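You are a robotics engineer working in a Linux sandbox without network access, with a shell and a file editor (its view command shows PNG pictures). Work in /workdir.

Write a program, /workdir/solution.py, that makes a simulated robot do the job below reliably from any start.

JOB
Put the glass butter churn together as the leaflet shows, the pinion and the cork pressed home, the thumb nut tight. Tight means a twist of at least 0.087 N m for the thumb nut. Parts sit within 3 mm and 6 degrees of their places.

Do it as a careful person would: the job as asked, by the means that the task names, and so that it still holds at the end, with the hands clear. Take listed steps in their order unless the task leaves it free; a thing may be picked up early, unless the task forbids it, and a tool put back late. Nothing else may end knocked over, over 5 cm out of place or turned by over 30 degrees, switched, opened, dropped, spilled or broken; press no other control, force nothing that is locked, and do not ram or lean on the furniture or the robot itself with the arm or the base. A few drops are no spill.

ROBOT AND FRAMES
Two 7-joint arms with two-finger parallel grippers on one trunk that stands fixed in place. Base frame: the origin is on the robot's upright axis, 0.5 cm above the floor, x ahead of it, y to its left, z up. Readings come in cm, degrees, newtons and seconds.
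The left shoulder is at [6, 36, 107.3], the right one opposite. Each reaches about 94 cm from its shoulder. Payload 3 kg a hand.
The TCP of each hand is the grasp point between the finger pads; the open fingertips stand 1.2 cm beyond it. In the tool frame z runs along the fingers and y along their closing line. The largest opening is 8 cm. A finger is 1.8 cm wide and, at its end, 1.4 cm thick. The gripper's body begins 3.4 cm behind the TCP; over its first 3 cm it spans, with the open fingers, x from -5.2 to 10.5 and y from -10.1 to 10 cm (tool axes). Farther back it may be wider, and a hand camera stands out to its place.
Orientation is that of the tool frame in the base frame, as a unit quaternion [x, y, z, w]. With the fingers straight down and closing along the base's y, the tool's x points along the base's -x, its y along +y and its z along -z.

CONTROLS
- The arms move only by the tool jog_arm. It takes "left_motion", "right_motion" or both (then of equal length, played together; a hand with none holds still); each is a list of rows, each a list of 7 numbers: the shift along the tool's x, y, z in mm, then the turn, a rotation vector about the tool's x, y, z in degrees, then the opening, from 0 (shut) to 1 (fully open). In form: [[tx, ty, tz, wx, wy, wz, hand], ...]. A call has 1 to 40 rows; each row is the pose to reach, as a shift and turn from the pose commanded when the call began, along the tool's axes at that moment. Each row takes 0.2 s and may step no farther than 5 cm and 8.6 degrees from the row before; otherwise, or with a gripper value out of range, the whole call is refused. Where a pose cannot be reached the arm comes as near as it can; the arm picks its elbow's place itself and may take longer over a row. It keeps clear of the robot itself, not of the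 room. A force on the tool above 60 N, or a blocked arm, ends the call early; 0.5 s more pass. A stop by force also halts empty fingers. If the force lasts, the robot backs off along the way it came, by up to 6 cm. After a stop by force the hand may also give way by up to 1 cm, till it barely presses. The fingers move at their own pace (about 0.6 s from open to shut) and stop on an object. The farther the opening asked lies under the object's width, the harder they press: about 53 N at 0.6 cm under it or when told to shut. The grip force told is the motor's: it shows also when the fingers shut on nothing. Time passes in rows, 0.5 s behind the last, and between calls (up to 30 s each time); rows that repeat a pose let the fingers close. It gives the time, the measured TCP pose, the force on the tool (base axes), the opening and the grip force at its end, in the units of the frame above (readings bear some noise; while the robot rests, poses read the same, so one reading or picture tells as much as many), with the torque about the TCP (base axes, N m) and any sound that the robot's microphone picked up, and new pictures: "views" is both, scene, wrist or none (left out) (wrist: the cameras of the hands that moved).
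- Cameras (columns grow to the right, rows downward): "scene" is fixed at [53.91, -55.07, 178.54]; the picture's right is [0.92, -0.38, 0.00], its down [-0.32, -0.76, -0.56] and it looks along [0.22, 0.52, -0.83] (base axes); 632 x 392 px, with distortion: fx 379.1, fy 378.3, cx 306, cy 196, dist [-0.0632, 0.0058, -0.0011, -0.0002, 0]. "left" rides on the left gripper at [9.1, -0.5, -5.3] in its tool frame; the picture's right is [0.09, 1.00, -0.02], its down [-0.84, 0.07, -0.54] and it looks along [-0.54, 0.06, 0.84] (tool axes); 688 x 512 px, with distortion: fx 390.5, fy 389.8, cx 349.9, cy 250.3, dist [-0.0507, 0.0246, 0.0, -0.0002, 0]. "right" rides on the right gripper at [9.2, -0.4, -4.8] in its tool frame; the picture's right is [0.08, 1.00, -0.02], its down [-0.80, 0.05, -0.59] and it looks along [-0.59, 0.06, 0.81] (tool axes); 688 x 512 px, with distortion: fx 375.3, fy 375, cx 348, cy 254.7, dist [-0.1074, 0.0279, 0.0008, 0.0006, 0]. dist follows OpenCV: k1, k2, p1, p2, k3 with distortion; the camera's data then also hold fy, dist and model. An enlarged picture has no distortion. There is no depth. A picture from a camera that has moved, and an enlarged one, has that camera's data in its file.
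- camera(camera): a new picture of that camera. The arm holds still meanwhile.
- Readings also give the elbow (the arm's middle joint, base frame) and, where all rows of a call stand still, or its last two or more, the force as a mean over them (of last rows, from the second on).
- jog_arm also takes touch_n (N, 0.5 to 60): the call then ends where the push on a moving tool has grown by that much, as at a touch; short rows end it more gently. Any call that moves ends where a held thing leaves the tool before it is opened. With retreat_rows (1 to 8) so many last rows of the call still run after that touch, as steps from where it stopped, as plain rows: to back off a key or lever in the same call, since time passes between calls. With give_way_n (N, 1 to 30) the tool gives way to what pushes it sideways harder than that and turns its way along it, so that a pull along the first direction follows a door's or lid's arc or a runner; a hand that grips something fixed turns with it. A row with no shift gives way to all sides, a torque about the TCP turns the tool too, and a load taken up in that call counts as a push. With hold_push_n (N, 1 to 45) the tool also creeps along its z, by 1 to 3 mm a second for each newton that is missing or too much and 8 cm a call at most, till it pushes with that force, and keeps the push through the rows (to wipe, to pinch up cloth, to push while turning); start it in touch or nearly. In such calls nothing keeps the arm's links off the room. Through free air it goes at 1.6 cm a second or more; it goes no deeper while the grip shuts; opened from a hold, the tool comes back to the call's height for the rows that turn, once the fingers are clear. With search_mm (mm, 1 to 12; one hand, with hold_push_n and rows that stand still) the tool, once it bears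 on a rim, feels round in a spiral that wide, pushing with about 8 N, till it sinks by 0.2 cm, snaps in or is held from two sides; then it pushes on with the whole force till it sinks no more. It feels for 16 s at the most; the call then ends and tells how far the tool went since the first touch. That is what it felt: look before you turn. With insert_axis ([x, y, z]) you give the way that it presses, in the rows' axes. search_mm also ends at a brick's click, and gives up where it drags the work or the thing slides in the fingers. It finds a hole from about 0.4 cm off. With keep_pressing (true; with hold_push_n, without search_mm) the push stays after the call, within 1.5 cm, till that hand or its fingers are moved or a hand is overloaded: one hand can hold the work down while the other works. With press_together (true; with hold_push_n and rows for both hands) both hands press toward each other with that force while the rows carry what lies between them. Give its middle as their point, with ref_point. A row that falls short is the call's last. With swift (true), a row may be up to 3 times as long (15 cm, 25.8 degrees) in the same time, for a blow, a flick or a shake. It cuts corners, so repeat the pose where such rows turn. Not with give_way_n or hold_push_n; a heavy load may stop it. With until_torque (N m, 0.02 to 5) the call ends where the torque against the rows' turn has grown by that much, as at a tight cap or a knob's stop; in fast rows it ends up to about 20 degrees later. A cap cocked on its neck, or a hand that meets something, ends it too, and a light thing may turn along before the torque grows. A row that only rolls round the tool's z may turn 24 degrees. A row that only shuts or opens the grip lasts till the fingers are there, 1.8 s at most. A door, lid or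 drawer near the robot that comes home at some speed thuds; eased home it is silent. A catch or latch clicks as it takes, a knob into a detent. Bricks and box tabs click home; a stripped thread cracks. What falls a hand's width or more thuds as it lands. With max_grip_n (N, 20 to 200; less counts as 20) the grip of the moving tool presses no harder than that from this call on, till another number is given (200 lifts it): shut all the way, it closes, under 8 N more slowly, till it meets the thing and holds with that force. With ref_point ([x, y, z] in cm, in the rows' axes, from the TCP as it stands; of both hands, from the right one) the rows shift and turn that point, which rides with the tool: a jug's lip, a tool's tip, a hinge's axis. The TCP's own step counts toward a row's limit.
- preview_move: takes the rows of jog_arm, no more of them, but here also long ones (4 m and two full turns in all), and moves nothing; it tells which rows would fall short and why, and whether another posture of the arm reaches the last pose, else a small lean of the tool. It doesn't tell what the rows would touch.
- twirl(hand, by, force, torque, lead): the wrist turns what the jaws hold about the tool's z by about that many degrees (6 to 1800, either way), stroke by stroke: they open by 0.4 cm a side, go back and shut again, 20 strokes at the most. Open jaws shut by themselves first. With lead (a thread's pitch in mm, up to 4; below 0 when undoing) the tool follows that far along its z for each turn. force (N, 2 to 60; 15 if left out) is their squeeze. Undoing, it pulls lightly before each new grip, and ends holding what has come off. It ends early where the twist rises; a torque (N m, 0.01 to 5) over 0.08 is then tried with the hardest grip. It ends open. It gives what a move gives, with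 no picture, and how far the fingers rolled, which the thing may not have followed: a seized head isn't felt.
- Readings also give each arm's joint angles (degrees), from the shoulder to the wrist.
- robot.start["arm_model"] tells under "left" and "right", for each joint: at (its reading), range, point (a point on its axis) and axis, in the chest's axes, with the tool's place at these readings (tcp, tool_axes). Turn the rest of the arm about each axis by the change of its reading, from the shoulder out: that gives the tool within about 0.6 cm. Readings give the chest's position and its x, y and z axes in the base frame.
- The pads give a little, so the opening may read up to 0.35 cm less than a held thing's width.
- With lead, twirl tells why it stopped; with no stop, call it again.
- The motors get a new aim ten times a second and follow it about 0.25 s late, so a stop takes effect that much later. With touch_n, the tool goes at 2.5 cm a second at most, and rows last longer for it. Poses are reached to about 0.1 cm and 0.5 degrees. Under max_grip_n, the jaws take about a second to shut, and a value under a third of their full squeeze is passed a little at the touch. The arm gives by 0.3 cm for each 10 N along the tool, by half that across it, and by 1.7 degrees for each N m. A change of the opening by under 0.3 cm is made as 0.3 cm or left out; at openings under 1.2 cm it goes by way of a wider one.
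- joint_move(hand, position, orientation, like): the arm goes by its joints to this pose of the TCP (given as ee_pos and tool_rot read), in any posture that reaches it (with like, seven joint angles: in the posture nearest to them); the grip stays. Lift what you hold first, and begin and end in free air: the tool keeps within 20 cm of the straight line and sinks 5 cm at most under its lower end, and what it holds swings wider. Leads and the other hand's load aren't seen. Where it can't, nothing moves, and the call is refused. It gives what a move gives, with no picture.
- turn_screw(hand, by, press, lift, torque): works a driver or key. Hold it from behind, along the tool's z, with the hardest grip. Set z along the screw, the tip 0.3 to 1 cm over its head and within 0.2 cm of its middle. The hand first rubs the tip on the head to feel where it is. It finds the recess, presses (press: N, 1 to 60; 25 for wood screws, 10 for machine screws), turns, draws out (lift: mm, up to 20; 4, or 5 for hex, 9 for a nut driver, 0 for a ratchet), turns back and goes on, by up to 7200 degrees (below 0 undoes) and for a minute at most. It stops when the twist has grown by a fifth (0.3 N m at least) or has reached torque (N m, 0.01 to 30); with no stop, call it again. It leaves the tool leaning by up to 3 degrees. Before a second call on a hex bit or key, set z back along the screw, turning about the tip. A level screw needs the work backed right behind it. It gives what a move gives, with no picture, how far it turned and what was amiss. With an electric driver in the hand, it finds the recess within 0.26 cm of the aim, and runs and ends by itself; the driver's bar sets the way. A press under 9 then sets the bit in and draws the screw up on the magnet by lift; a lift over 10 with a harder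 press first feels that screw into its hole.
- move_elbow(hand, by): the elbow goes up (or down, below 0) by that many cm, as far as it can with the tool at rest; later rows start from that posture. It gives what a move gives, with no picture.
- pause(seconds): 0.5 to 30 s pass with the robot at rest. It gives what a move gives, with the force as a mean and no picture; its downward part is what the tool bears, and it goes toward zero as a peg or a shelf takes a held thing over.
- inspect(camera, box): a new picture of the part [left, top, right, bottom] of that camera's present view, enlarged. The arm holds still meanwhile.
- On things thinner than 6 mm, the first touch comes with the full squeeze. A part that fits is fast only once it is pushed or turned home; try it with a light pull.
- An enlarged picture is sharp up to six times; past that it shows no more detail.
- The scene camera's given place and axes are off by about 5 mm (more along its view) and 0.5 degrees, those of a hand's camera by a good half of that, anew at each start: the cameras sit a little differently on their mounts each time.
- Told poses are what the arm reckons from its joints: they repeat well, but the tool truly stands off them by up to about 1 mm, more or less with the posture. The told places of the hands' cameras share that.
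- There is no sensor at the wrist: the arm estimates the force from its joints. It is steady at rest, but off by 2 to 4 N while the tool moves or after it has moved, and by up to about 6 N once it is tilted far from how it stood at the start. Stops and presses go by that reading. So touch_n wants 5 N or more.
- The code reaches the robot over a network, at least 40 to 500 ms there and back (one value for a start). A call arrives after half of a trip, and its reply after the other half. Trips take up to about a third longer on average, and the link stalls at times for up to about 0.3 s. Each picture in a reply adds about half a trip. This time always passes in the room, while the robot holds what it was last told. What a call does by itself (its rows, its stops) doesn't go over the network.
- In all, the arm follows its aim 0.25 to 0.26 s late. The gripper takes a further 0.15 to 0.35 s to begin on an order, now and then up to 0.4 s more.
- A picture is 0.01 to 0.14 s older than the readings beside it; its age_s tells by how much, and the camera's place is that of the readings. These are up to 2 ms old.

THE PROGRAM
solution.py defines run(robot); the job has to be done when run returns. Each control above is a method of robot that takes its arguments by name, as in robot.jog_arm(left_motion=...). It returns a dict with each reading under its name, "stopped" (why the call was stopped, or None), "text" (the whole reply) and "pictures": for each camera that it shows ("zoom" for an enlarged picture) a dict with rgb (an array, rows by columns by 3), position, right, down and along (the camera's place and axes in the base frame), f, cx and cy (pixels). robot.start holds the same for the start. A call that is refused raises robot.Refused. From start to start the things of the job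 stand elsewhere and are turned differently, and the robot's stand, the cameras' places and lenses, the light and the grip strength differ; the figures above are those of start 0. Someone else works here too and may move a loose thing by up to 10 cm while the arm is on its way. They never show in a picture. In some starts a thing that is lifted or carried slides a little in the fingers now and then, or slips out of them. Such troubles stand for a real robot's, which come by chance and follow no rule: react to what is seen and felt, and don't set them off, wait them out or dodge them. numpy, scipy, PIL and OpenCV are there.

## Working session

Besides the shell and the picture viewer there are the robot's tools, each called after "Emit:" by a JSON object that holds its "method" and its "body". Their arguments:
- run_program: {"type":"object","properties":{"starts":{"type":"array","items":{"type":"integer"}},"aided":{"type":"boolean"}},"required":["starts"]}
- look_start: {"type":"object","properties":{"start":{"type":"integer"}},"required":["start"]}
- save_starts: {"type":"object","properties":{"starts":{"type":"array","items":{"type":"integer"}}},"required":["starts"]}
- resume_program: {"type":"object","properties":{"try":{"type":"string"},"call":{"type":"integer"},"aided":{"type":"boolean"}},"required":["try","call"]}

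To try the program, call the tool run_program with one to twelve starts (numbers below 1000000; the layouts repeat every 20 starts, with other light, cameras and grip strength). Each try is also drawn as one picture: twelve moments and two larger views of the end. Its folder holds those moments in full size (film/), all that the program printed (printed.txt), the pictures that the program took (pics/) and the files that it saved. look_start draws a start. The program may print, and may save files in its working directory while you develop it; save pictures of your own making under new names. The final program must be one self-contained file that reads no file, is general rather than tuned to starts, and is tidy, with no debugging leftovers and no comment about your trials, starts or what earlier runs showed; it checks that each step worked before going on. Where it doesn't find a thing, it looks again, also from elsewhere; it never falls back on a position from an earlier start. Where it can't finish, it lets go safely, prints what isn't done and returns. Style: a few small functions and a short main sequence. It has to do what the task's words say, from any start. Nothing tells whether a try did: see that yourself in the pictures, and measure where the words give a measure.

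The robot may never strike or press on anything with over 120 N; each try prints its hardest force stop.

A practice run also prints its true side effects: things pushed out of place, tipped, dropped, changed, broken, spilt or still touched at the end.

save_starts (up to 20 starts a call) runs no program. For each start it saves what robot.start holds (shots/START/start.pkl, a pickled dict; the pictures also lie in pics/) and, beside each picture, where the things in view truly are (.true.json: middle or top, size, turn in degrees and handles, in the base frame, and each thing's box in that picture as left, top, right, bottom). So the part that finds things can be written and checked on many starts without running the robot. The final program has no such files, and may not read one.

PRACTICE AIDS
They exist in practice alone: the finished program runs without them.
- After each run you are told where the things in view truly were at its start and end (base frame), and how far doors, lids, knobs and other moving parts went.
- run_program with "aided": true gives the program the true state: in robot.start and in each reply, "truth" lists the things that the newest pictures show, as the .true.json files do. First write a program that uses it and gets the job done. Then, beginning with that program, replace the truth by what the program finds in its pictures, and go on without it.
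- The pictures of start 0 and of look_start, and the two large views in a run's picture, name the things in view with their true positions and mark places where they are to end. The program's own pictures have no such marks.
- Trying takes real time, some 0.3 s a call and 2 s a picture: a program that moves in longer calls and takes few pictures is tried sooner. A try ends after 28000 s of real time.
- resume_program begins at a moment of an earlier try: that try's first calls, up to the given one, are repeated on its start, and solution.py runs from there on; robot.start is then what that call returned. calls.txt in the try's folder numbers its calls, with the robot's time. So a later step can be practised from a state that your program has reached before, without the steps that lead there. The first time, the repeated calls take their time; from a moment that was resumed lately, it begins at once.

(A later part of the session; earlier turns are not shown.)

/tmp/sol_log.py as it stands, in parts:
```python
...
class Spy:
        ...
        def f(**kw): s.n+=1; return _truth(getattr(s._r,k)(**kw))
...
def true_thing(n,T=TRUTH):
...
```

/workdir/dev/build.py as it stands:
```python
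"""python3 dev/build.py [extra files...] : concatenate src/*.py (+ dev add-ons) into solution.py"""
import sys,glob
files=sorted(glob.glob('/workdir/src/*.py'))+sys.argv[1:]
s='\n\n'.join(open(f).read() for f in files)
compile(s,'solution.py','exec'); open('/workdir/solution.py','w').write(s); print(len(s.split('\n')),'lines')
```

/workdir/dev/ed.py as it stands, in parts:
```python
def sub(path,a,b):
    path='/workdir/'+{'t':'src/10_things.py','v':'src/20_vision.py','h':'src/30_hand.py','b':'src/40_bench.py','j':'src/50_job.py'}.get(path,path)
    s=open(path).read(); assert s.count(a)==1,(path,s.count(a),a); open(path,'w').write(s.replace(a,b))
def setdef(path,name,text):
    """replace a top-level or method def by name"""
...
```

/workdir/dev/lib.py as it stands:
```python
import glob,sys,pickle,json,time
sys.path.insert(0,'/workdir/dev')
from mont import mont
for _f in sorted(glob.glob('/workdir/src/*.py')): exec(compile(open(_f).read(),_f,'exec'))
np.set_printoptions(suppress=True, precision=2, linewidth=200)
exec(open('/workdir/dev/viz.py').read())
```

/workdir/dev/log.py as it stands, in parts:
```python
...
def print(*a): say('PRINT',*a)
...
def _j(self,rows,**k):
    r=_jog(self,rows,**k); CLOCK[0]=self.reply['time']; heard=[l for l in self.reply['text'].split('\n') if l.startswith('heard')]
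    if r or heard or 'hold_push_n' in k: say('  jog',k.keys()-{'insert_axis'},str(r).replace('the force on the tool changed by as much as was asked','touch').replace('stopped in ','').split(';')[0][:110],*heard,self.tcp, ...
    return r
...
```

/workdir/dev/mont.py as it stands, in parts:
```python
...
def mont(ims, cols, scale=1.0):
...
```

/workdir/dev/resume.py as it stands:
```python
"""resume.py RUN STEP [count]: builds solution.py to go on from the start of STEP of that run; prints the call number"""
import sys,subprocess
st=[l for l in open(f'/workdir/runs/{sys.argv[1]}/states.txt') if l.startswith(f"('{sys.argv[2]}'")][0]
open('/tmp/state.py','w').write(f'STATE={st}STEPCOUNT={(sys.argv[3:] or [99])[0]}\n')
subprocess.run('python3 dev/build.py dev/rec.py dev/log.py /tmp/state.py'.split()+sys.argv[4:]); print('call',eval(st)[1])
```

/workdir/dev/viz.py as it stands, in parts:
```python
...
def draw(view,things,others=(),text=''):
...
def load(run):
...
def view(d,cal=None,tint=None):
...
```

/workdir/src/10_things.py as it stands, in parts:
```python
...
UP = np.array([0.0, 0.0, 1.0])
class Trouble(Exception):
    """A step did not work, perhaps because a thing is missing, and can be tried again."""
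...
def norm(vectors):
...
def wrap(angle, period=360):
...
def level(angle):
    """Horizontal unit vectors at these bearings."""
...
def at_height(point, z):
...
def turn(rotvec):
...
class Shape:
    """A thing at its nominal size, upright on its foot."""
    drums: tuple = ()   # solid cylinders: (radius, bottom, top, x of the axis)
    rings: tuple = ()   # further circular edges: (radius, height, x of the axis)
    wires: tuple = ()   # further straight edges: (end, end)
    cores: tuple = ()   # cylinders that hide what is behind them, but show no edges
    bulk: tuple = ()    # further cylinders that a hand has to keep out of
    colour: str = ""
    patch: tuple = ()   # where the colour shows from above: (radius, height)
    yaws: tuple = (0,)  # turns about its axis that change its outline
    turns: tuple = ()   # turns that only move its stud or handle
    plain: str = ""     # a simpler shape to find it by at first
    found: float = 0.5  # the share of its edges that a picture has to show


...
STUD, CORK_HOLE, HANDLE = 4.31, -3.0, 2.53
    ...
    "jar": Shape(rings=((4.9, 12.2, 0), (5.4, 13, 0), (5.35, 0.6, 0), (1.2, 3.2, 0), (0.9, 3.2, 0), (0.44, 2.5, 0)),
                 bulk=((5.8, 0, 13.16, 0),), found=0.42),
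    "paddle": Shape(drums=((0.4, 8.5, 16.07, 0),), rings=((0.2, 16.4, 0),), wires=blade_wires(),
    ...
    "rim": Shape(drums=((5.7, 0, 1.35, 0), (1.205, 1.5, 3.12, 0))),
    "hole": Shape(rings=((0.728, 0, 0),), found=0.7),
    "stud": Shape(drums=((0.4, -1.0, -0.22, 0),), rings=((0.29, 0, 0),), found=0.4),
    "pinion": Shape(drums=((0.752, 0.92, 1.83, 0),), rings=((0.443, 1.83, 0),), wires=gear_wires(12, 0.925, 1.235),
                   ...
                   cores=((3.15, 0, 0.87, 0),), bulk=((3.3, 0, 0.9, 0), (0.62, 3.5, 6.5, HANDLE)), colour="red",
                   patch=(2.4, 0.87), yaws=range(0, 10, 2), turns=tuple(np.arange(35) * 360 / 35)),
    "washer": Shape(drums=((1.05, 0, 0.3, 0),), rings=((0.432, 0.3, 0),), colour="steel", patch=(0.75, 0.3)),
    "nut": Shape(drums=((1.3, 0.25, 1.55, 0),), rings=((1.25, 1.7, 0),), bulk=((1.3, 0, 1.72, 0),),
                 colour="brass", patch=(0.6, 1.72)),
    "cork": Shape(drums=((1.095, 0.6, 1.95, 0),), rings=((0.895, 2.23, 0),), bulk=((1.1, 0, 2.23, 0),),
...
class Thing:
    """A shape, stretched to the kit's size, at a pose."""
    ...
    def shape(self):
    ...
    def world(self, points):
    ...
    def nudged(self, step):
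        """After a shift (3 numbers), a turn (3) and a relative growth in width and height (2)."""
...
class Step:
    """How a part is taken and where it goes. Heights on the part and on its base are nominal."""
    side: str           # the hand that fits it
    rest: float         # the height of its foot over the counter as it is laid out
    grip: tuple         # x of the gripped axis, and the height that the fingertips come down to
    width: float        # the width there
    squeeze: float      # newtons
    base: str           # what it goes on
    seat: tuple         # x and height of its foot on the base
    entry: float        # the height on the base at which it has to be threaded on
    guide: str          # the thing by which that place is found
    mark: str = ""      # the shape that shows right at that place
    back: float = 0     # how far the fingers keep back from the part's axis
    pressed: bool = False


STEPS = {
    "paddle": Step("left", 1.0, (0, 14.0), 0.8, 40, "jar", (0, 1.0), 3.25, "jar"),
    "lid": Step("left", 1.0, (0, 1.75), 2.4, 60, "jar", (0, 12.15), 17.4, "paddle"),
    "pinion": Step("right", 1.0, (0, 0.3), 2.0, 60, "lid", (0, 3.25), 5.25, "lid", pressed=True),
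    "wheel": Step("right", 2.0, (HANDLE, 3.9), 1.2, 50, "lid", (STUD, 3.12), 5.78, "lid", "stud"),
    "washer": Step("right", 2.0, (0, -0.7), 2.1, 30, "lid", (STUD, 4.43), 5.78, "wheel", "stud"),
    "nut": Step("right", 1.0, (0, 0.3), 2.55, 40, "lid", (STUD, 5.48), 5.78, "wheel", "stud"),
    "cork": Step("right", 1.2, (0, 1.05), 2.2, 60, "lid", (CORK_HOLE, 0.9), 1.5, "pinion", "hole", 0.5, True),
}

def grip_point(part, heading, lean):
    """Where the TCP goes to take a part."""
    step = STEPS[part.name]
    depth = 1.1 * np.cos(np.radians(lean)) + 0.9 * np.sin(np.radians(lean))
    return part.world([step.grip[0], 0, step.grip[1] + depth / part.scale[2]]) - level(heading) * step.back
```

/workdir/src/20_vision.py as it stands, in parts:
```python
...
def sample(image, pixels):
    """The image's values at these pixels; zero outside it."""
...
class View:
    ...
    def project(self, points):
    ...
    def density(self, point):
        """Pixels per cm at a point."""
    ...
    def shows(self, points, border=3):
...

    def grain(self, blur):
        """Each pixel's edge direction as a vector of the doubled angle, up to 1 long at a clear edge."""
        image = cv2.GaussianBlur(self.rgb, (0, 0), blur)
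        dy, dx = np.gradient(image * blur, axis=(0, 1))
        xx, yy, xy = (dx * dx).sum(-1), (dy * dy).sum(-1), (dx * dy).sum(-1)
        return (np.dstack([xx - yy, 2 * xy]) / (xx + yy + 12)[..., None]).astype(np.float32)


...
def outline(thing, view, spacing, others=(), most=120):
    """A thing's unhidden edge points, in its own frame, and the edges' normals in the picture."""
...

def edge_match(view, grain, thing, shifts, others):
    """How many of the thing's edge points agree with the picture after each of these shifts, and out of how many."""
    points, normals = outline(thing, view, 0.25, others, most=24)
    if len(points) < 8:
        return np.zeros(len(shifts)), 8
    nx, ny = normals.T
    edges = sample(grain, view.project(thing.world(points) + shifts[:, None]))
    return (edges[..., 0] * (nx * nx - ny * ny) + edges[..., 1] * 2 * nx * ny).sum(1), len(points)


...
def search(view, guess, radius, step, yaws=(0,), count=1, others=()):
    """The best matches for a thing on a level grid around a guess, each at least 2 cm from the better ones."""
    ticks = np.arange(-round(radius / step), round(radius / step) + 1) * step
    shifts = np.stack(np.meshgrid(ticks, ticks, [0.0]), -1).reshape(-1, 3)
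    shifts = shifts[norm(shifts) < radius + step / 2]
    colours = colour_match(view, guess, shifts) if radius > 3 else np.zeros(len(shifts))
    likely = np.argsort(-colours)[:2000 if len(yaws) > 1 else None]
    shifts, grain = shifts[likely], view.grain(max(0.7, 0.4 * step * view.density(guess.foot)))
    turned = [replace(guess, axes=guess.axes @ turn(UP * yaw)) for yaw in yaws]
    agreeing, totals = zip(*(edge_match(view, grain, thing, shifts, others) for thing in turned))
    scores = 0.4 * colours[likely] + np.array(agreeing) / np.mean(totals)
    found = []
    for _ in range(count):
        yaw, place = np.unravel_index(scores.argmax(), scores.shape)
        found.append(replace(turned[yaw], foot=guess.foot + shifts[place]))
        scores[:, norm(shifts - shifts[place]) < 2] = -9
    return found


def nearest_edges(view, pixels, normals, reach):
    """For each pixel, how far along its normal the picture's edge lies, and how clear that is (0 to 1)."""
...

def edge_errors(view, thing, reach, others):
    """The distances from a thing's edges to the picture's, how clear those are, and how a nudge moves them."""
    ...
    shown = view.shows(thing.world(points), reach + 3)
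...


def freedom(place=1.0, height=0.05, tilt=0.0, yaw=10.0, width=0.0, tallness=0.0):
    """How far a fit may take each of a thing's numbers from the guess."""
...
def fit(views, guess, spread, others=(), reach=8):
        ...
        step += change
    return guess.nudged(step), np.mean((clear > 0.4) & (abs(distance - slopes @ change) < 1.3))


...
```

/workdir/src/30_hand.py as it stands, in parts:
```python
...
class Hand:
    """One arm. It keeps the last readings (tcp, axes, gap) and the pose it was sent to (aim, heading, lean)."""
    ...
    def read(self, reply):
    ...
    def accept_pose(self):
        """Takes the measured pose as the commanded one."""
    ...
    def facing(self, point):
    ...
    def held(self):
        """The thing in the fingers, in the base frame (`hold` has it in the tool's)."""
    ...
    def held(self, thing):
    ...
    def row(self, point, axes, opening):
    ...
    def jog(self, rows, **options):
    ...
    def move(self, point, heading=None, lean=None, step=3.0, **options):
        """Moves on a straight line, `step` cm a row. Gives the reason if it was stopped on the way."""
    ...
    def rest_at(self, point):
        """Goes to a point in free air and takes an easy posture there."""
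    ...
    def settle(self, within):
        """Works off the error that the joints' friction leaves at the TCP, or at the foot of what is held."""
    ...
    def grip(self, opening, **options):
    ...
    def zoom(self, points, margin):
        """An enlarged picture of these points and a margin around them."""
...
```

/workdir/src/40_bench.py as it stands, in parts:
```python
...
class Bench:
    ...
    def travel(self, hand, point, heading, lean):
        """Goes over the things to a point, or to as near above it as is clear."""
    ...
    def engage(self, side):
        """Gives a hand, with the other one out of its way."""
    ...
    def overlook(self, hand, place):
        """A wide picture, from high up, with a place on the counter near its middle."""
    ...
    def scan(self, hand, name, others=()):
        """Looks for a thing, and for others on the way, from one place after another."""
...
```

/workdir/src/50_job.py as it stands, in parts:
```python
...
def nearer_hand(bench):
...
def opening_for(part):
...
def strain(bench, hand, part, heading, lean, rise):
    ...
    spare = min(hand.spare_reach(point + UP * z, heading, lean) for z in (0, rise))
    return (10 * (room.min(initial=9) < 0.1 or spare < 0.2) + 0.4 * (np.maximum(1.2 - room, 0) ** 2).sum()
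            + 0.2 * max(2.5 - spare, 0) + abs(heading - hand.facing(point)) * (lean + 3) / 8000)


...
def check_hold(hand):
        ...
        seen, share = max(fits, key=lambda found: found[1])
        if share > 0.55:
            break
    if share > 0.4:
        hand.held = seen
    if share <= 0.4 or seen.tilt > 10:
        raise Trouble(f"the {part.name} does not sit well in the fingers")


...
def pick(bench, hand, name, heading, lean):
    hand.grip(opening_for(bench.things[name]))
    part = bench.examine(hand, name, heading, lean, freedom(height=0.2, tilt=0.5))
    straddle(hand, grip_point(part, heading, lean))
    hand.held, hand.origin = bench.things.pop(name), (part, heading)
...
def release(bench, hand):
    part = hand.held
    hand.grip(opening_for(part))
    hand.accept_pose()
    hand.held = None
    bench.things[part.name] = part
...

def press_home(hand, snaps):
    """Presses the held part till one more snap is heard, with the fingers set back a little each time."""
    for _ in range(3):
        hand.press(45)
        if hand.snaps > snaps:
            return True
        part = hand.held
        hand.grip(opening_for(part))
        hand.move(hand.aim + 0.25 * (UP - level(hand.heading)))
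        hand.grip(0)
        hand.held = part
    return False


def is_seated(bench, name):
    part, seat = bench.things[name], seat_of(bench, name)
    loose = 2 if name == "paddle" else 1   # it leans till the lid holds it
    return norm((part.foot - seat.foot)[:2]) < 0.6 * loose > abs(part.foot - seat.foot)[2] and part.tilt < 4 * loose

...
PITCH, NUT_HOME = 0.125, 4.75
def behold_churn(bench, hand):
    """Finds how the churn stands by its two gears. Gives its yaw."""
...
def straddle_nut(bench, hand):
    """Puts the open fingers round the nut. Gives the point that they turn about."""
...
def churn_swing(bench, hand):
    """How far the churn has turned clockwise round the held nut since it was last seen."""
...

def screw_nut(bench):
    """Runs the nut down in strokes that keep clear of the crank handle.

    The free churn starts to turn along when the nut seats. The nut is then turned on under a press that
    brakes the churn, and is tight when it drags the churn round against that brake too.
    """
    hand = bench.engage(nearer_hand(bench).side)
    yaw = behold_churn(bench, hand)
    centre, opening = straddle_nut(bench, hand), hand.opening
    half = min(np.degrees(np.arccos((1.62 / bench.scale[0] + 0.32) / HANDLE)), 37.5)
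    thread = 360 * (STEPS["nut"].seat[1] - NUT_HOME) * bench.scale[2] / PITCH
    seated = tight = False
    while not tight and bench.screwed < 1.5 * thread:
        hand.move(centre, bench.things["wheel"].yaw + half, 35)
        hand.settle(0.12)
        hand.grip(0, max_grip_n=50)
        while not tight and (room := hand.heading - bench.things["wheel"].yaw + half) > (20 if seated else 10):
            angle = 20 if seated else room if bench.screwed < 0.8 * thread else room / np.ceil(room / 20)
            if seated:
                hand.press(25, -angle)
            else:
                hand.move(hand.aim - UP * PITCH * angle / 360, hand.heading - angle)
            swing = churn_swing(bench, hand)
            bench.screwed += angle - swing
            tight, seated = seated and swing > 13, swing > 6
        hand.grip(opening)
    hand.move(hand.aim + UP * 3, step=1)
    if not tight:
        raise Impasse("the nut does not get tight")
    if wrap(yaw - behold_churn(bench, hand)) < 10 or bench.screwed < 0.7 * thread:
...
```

```bash
cd /workdir && cat > /tmp/e.py <<'E'
exec(open('/workdir/dev/ed.py').read())
setdef('v','edge_errors','''
def shown_outline(view, thing, border, others):
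    """The part of a thing's outline that lies in the picture, with its pixels."""
    points, normals = outline(thing, view, 5 / view.density(thing.foot), others)
    shown = view.shows(thing.world(points), border)
    return points[shown], normals[shown], view.project(thing.world(points[shown]))


def edge_errors(view, thing, reach, others):
    """The distances from a thing's edges to the picture's, how clear those are, and how a nudge moves them."""
    points, normals, pixels = shown_outline(view, thing, reach + 3, others)
    if len(points) < 8:
        return np.zeros(1), np.zeros(1), np.zeros((1, 8))
    slopes = [((view.project(thing.nudged(step).world(points)) - pixels) * normals).sum(1) * 1e3
              for step in np.eye(8) / 1e3]
    return *nearest_edges(view, pixels, normals, reach), np.column_stack(slopes)


def evidence(view, thing, others=()):
    """The share of a thing's outline that the picture shows."""
    reach = np.round(2 * max(1.3, 0.03 * view.density(thing.foot))) / 2 + 0.5
    points, normals, pixels = shown_outline(view, thing, reach + 3, others)
    if len(points) < 8:
        return 0
    distance, clear = nearest_edges(view, pixels, normals, reach)
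    edges = sample(view.grain(1.3), pixels + distance[:, None] * normals)
    return np.mean((clear > 0.4) & (agreement(edges, normals) > 0.6 * norm(edges)))
''')
sub('v','''def edge_match(''','''def agreement(edges, normals):
    nx, ny = normals.T
    return edges[..., 0] * (nx * nx - ny * ny) + edges[..., 1] * 2 * nx * ny


def edge_match(''')
sub('v','''    nx, ny = normals.T
    edges = sample(grain, view.project(thing.world(points) + shifts[:, None]))
    return (edges[..., 0] * (nx * nx - ny * ny) + edges[..., 1] * 2 * nx * ny).sum(1), len(points)
''','''    edges = sample(grain, view.project(thing.world(points) + shifts[:, None]))
    return agreement(edges, normals).sum(1), len(points)
''')
sub('v',"    return guess.nudged(step), np.mean((clear > 0.4) & (abs(distance - slopes @ change) < 1.3))","    return guess.nudged(step), np.mean([evidence(view, guess.nudged(step), others) for view in views])")
sub('v','''    def grain(self, blur):''','''    @lru_cache(maxsize=4)
    def grain(self, blur):''')
sub('v',"view.grain(max(0.7, 0.4 * step * view.density(guess.foot)))","view.grain(max(0.7, round(0.4 * step * view.density(guess.foot), 1)))")
sub('t','found: float = 0.5 ','found: float = 0.6 ')
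sub('t','found=0.42','found=0.48'); sub('t','found=0.7)','found=0.75)'); sub('t',', found=0.4)',')')
sub('t','turns=tuple(np.arange(35) * 360 / 35))','turns=tuple(np.arange(35) * 360 / 35), found=0.45)')
sub('t','patch=(0.75, 0.3))','patch=(0.75, 0.3),\n                    found=0.72)'); sub('t','patch=(0.6, 1.72))','patch=(0.6, 1.72), found=0.72)')
E
python3 /tmp/e.py; cat > /tmp/t.py <<'E'
exec(open('/workdir/dev/lib.py').read())
ims=[]
for run in sorted(glob.glob('/workdir/runs/026*')):
    run=run.split('/')[-1]; R=load(run); G=pickle.load(open(f'/workdir/runs/{run}/recog.pkl','rb')); F=pickle.load(open(f'/workdir/runs/{run}/fits.pkl','rb'))
    print([ (round(f[2],2),[round(evidence(view(R[i]),Thing(**f[1])),2) for i in f[0]]) for f in F if f[1]['name']=='pads'])
    for i,g,slack,spread,others,res,q in G:
        if g['name'] not in('cork','jar'): continue
        v=view(R[i]); t=Thing(**res); O=[Thing(**o) for o in others]; T=R[i]['T']
        pos=q>.62 or norm(true_thing(t.name,T).foot-t.foot)<.5; e=evidence(v,t,O)
        if pos and e<t.shape.found+.06 or not pos and e>t.shape.found-.03: ims.append(draw(v,[t],O,f'{run[-2:]} {i} {pos} {e:.2f}'))
print(len(ims)); cv2.imwrite('/tmp/a.png',mont(ims[:12],4,.42))
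E
python3 /tmp/t.py | sed 's/np.float64//g'
```

```text
[((0.93), [(0.99), (1.0)]), ((0.95), [(0.99), (0.99)])]
[((0.98), [(0.98), (0.98)]), ((0.95), [(0.99), (0.97)])]
[((0.96), [(0.97), (0.99)]), ((0.97), [(0.98), (0.98)])]
[((1.0), [(0.98), (0.98)]), ((0.87), [(0.99), (1.0)])]
7
```

View /tmp/a.png

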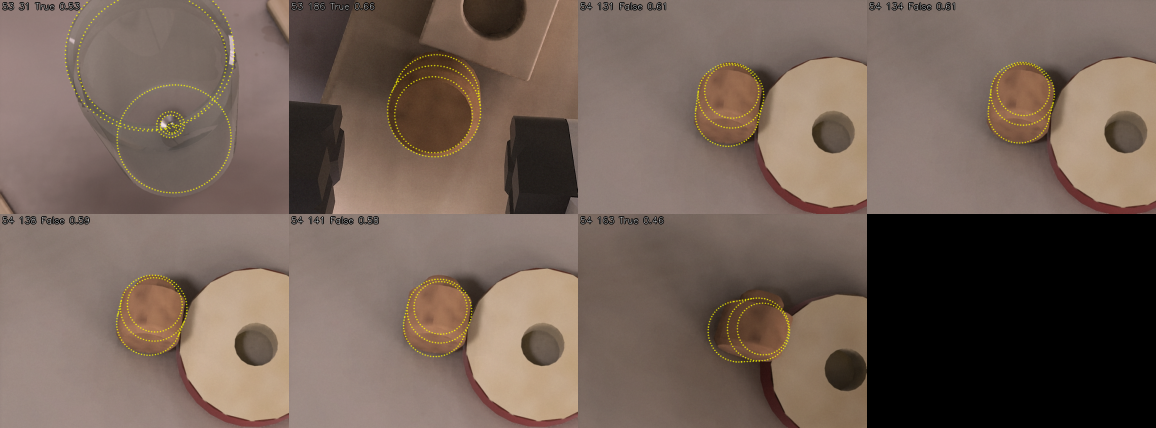

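```bash
cd /workdir && cat > /tmp/e.py <<'E'
exec(open('/workdir/dev/ed.py').read())
setdef('h','press','''
    def press(self, force, dwell=7, spin=0):
        """Presses straight down for `dwell` rows and turns by `spin` under that force. The push stays on."""
        angles = np.r_[np.zeros(dwell), np.linspace(0, spin, int(abs(spin) / 7) + 2)[1:]]
        stopped = self.jog([self.row(self.aim, turn(UP * angle) @ self.aim_axes, self.opening) for angle in angles],
                           hold_push_n=force, insert_axis=(-UP @ self.aim_axes).tolist())
        self.heading += spin
        self.aim_axes = turn(UP * spin) @ self.aim_axes
        if stopped:
            self.accept_pose()

    def loosen(self, opening):
        """Opens the fingers, which ends any push on what they held."""
        self.grip(opening)
        self.accept_pose()
''')
sub('t','''    back: float = 0     # how far the fingers keep back from the part's axis
''','')
sub('t','"cork": Step("right", 1.2, (0, 1.05), 2.2, 60, "lid", (CORK_HOLE, 0.9), 1.5, "pinion", "hole", 0.5, True)','"cork": Step("right", 1.2, (0, 0.85), 2.2, 60, "lid", (CORK_HOLE, 0.9), 1.5, "pinion", "hole", pressed=True)')
sub('t','def grip_point(part, heading, lean)','def grip_point(part, lean)')
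sub('t',' - level(heading) * step.back','')
for f in ('src/40_bench.py','src/50_job.py'):
    s=open(f).read(); import re
    s=re.sub(r'grip_point\(([^(),]*), heading, lean\)',r'grip_point(\1, lean)',s); open(f,'w').write(s)
sub('j','10 * (room.min(initial=9) < 0.1 or spare < 0.2) + 0.4 * (np.maximum(1.2 - room, 0) ** 2).sum()','5 * (room.min(initial=9) < 0.1) + 0.4 * (np.maximum(1.2 - room, 0) ** 2).sum() + 10 * (spare < 0.2)')
sub('j','share > 0.55','share > 0.7'); sub('j','share > 0.4:','share > 0.5:'); sub('j','share <= 0.4 or','share <= 0.5 or')
sub('j','freedom(height=0.2, tilt=0.5))\n    straddle','freedom(height=0.2, tilt=2))\n    straddle')
sub('j','''    hand.grip(opening_for(part))
    hand.accept_pose()
    hand.held = None''','''    hand.loosen(opening_for(part))
    hand.held = None''')
setdef('j','press_home','''
def press_home(hand, snaps):
    """Presses the held part till one more snap is heard.

    Between presses the fingers take it farther back. The cork needs that, to keep them off the lid's boss.
    """
    for force in (15 if hand.hold.name == "cork" else 45, 45, 45):
        hand.press(force)
        hand.press(3, dwell=4)
        if force == 45 and hand.snaps > snaps:
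            return True
        part = hand.held
        hand.loosen(opening_for(part))
        hand.move(grip_point(part, hand.lean) - 0.5 * level(hand.heading))
        hand.grip(0)
        hand.held = part
    return False
''')
setdef('j','screw_nut','''
def screw_nut(bench):
    """Runs the nut down in strokes that keep clear of the crank handle.

    The hand presses on the nut meanwhile, which brakes the churn on the counter with well over the twist
    that is asked for. So the nut is tight when it starts to drag the churn round.
    """
    hand = bench.engage(nearer_hand(bench).side)
    yaw = behold_churn(bench, hand)
    centre, opening = straddle_nut(bench, hand), hand.opening
    half = min(np.degrees(np.arccos((1.62 / bench.scale[0] + 0.32) / HANDLE)), 37.5)
    thread = 360 * (STEPS["nut"].seat[1] - NUT_HOME) * bench.scale[2] / PITCH
    swings = []
    while sum(swings[-2:]) < 13 and bench.screwed < 1.5 * thread:
        push, looks = (12, 1) if bench.screwed < 0.8 * thread else (25, 5)
        hand.move(centre, bench.things["wheel"].yaw + half, 35)
        hand.settle(0.12)
        hand.grip(0, max_grip_n=200)
        for look in range(looks):
            if sum(swings[-2:]) < 13:
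                hand.press(push, 0 if look else 4, -2 * half / looks)
                swings.append(churn_swing(bench, hand))
                bench.screwed += 2 * half / looks - swings[-1]
        hand.press(3, dwell=2)
        hand.loosen(opening)
    hand.move(hand.aim + UP * 3, step=1)
    if wrap(yaw - behold_churn(bench, hand)) < 8 or not 0.7 < bench.screwed / thread < 1.5:
        raise Trouble("the nut does not get tight")
''')
sub('dev/log.py',"if l.startswith('heard')]","if l.startswith('heard')]+[l[-100:]+str(self.reply[self.side+'_joint angles']) for l in self.reply['text'].split('\\n') if 'out of reach' in l]")
sub('dev/log.py',"if r or heard or 'hold_push_n' in k:","if r or heard or k.get('hold_push_n',0)>14:")
E
python3 /tmp/e.py; cat > /tmp/x.py <<'E'
def run(robot):
    h=Hand(robot,'right'); h.grip(3.2); C=84.8
    h.rest_at(np.array([58,-36,C+25]))
    h.move(np.array([66,-45,C+12]),0,0)
    for lean in (0,50,60,70,80,-15,-25,-35):
        h.move(np.array([70,-45,C+8]),0 if lean>0 else 30,lean); h.settle(.1)
        s=h.move(np.array([70,-45,C]),step=.3,touch_n=6)
        print(lean,round(h.lean,1),round(h.tcp[2]-C,2),h.reply['right_wrist_force'],h.reply['right_wrist_torque'],bool(s))
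        h.move(h.aim+UP*2)
E
python3 dev/build.py /tmp/x.py
```

```text
1211 lines
```

View /workdir/shots/14/pics/000_scene.png

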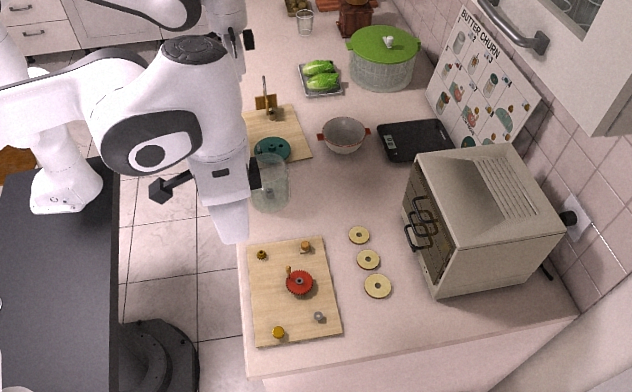

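```bash
cd /workdir && sed -i "s/right/left/g; s/58,-36/58,36/; s/66,-45,C+12/64,60,C+25/; s/70,-45/66,60/g; s/else 30/else 0/" /tmp/x.py && python3 dev/build.py /tmp/x.py
```

```text
1211 lines
```

Emit:
{"method": "resume_program", "body": {"try": "026_start54", "call": 2}}

```text
start 54: the program ran to its end; ended at 71 s after 30 calls; force stops 0; side effects: none; picture: runs/027_start54/film.png
truly, at the start (base frame, cm): butter churn jar middle [62.2, 7.8, 90.8], turned -133.0 degrees; churn paddle middle [68.1, 40.0, 93.2], turned -91.0 degrees; churn lid middle [66.2, 23.5, 88.4], turned -167.0 degrees; crank wheel middle [63.2, -19.4, 89.6], turned 144.0 degrees; steel washer middle [65.3, -28.0, 86.8], turned -6.0 degrees; cork bung middle [67.0, -10.4, 86.9], turned -130.0 degrees; brass pinion middle [56.5, -9.7, 86.6], turned -172.0 degrees; thumb nut middle [56.2, -29.3, 86.5], turned -111.0 degrees; churn gear board middle [61.5, -19.2, 85.7], turned -96.0 degrees; churn lid board middle [67.6, 31.2, 86.4], turned -89.0 degrees; apple ring middle [80.8, -17.0, 85.2], turned -6.0 degrees; apple ring middle [81.0, -9.9, 85.1], turned -6.0 degrees; apple ring middle [80.5, -24.2, 85.1], turned 174.0 degrees
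truly, at the end (base frame, cm): butter churn jar middle [62.2, 7.8, 90.8], turned -133.0 degrees; churn paddle middle [68.1, 40.0, 93.2], turned -91.0 degrees; churn lid middle [66.2, 23.5, 88.4], turned -167.0 degrees; crank wheel middle [63.2, -19.4, 89.6], turned 144.0 degrees; steel washer middle [65.3, -28.0, 86.8], turned -6.0 degrees; cork bung middle [67.0, -10.4, 86.9], turned -130.0 degrees; brass pinion middle [56.5, -9.7, 86.6], turned -172.0 degrees; thumb nut middle [56.2, -29.3, 86.5], turned -111.0 degrees; lettuce heart middle [89.3, 57.2, 87.6], turned -6.0 degrees; salad tray middle [89.3, 54.1, 85.5], turned -96.0 degrees; lettuce heart middle [88.7, 49.5, 87.4], turned -4.0 degrees; linen unit top drawer middle [85.8, 47.2, 72.3], slid to 0.0 (shut 0.0, open 57.0); churn lid board middle [67.6, 31.2, 86.4], turned -89.0 degrees; churn gear board middle [61.5, -19.2, 85.7], turned -96.0 degrees; linen unit second drawer middle [86.2, 47.2, 60.3], slid to 0.0 (shut 0.0, open 57.0); apple ring middle [80.8, -17.0, 85.2], turned -6.0 degrees
truly, parts that move: linen unit top drawer slides from 0 (shut) to 570 (open) mm: 0 at the start, 0 to 0 on the way, 0 at the end; linen unit second drawer slides from 0 (shut) to 570 (open) mm: 0 at the start, 0 to 0 on the way, 0 at the end
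0 0.1 1.19 [-0.4, 0.4, 3.5] [0.2, -0.18, 0.07] True
50 49.7 1.43 [0.8, -1.9, 1.3] [0.21, 0.01, 0.17] True
60 60.3 2.26 [0.2, -1.5, 2.7] [-0.02, 0.09, 0.2] True
70 69.8 3.31 [0.4, -2.6, 2.1] [-0.03, 0.13, 0.4] True
80 75.4 5.68 [1.4, -2.8, 3.0] [-0.1, 0.34, 0.25] False
-15 -14.6 1.36 [0.0, 0.3, 2.1] [-0.07, -0.24, 0.15] True
-25 -25.1 1.44 [0.5, -0.4, 3.1] [0.2, -0.11, 0.23] True
-35 -35.0 1.46 [0.6, -0.7, 2.9] [0.14, -0.17, -0.07] True
```

```bash
cd /workdir; cat > /tmp/x.py <<'E'
def tumble(bench,hand,name,n):
    h=hand.facing(bench.things[name].foot)-60
    pick(bench,hand,name,h,45); g=bench.counter+bench.scale[2]; p=at_height(hand.held.foot,g+1.55)
    for k in range(n):
        hand.move(p+UP*3,h,-33); hand.move(p+UP*.5); hand.loosen(4.5); hand.held=None; hand.move(p+UP*5); hand.move(p+UP*6,h,45)
        if k<n-1:
            hand.look(); p=at_height(TRUTH[name]['centre'],p[2]); hand.move(p+UP*3); hand.move(p,step=.5,touch_n=10); hand.grip(0); hand.move(p+UP*3)
    for d in ((0,0),(5,8)):
        bench.overlook(hand,p+[*d,0]); c=np.array(TRUTH[name]['centre']); TAG[0]=name; hand.zoom(c[None],2.6); TAG[0]=''
    for back in (4,0):
        f=hand.facing(c); bench.travel(hand,c-level(f)*back+UP*(2.5+back/2),f,35); TAG[0]=name; hand.zoom(c[None],2.6); TAG[0]=''
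    _print(name,TRUTH[name]['centre'],TRUTH[name]['tilt'])
    return h,p
def perform(bench,name):
    hand=bench.engage('right'); bench.scan(hand,'pinion',['wheel','washer','nut','cork'])
    for name in ('pinion','nut'):
        h,p=tumble(bench,hand,name,1)
        p=at_height(TRUTH[name]['centre'],p[2]); bench.travel(hand,p+UP*3,h,45); hand.move(p,step=.5,touch_n=10); hand.grip(0); hand.move(p+UP*3)
        hand.move(p+UP*3,h,-33); hand.move(p+UP*.5); hand.loosen(4.5); hand.move(p+UP*5); hand.move(p+UP*6,h,45)
        for d in ((0,0),(5,8)):
            bench.overlook(hand,p+[*d,0]); c=np.array(TRUTH[name]['centre']); TAG[0]=name; hand.zoom(c[None],2.6); TAG[0]=''
        for back in (4,0):
            f=hand.facing(c); bench.travel(hand,c-level(f)*back+UP*(2.5+back/2),f,35); TAG[0]=name; hand.zoom(c[None],2.6); TAG[0]=''
        _print(name,TRUTH[name]['centre'],TRUTH[name]['tilt'])
E
python3 dev/resume.py 026_start54 pinion 1 /tmp/x.py
```

```text
1349 lines
call 131
```

Emit:
{"method": "resume_program", "body": {"try": "026_start54", "call": 131, "aided": true}}

```text
start 54: the program ran to its end; ended at 312 s after 119 calls; force stops 0; side effects: none; picture: runs/028_start54/film.png
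truly, at the start (base frame, cm): butter churn jar middle [62.2, 7.8, 90.8], turned -133.0 degrees; churn paddle middle [68.1, 40.0, 93.2], turned -91.0 degrees; churn lid middle [66.2, 23.5, 88.4], turned -167.0 degrees; crank wheel middle [63.2, -19.4, 89.6], turned 144.0 degrees; steel washer middle [65.3, -28.0, 86.8], turned -6.0 degrees; cork bung middle [67.0, -10.4, 86.9], turned -130.0 degrees; brass pinion middle [56.5, -9.7, 86.6], turned -172.0 degrees; thumb nut middle [56.2, -29.3, 86.5], turned -111.0 degrees; churn gear board middle [61.5, -19.2, 85.7], turned -96.0 degrees; churn lid board middle [67.6, 31.2, 86.4], turned -89.0 degrees; apple ring middle [80.8, -17.0, 85.2], turned -6.0 degrees; apple ring middle [81.0, -9.9, 85.1], turned -6.0 degrees; apple ring middle [80.5, -24.2, 85.1], turned 174.0 degrees
truly, at the end (base frame, cm): butter churn jar middle [62.3, 7.8, 90.8], turned -133.0 degrees; churn paddle middle [62.3, 7.9, 93.2], turned -126.0 degrees; churn lid middle [62.3, 7.8, 98.6], turned -4.0 degrees; crank wheel middle [63.2, -19.4, 89.6], turned 144.0 degrees; steel washer middle [65.3, -28.0, 86.8], turned -6.0 degrees; cork bung middle [67.0, -10.4, 86.9], turned -130.0 degrees; brass pinion middle [56.1, -9.0, 86.6], turned -57.0 degrees; thumb nut middle [55.8, -28.7, 86.5], turned -171.0 degrees; churn lid board middle [67.6, 31.1, 86.4], turned -89.0 degrees; churn gear board middle [61.5, -19.2, 85.7], turned -96.0 degrees; apple ring middle [80.5, -24.2, 85.1], turned 174.0 degrees; apple ring middle [80.8, -17.0, 85.2], turned -6.0 degrees; breakfast bowl middle [86.9, 21.0, 88.0], turned -6.0 degrees; lettuce heart middle [88.7, 49.5, 87.4], turned -4.0 degrees; apple ring middle [81.0, -9.9, 85.1], turned -6.0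 degrees; apple ring middle [97.7, -25.9, 96.9], turned -6.0 degrees
truly, parts that move: linen unit top drawer slides from 0 (shut) to 570 (open) mm: 0 at the start, 0 to 0 on the way, 0 at the end; kitchen scale tare button slides from 0 (shut) to 2 (open) mm: -0 at the start, -0 to -0 on the way, -0 at the end; larder cupboard drawer slides from 0 (shut) to 570 (open) mm: 0 at the start, 0 to 0 on the way, 0 at the end; fruit dryer heat dial turns from 0 (shut) to 210 (open) degrees: 0 at the start, 0 to 0 on the way, 0 at the end; fruit dryer top tray slides from 0 (shut) to 156 (open) mm: 0 at the start, 0 to 0 on the way, 0 at the end; fruit dryer middle tray slides from 0 (shut) to 156 (open) mm: 0 at the start, 0 to 0 on the way, 0 at the end
pinion [56.7, -9.4, 86.6] 105
pinion [56.1, -9.0, 86.6] 180
nut [56.0, -28.8, 86.9] 90
nut [55.8, -28.7, 86.5] 180
```

```bash
cd /workdir && tail -3 runs/028_start54/log.txt | cut -c1-200; python3 - <<'E'
exec(open('/workdir/dev/lib.py').read())
R=load('028_start54'); ims=[draw(view(d),[],text=str(i)) for i,d in enumerate(R) if d['tag']]
cv2.imwrite('/tmp/a.png',mont(ims,4,.42))
E
```

```text
 305 #249 rest_at  [ 57.95 -36.01 109.81] [-111.4, 44.4, 114.5, 141.4, -70.6, 40.0, -132.5] None
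 305 #250 FINAL pad 0.1/-0.0/0 lid 0.0/+0.1/0 pin 17.9/-13.3/180 whe 27.1/-12.1/0 was 35.5/-13.3/0 nut 37.7/-14.6/180 cor 19.9/-10.9/0
 305 #250 END cpu 5 pics 40
```

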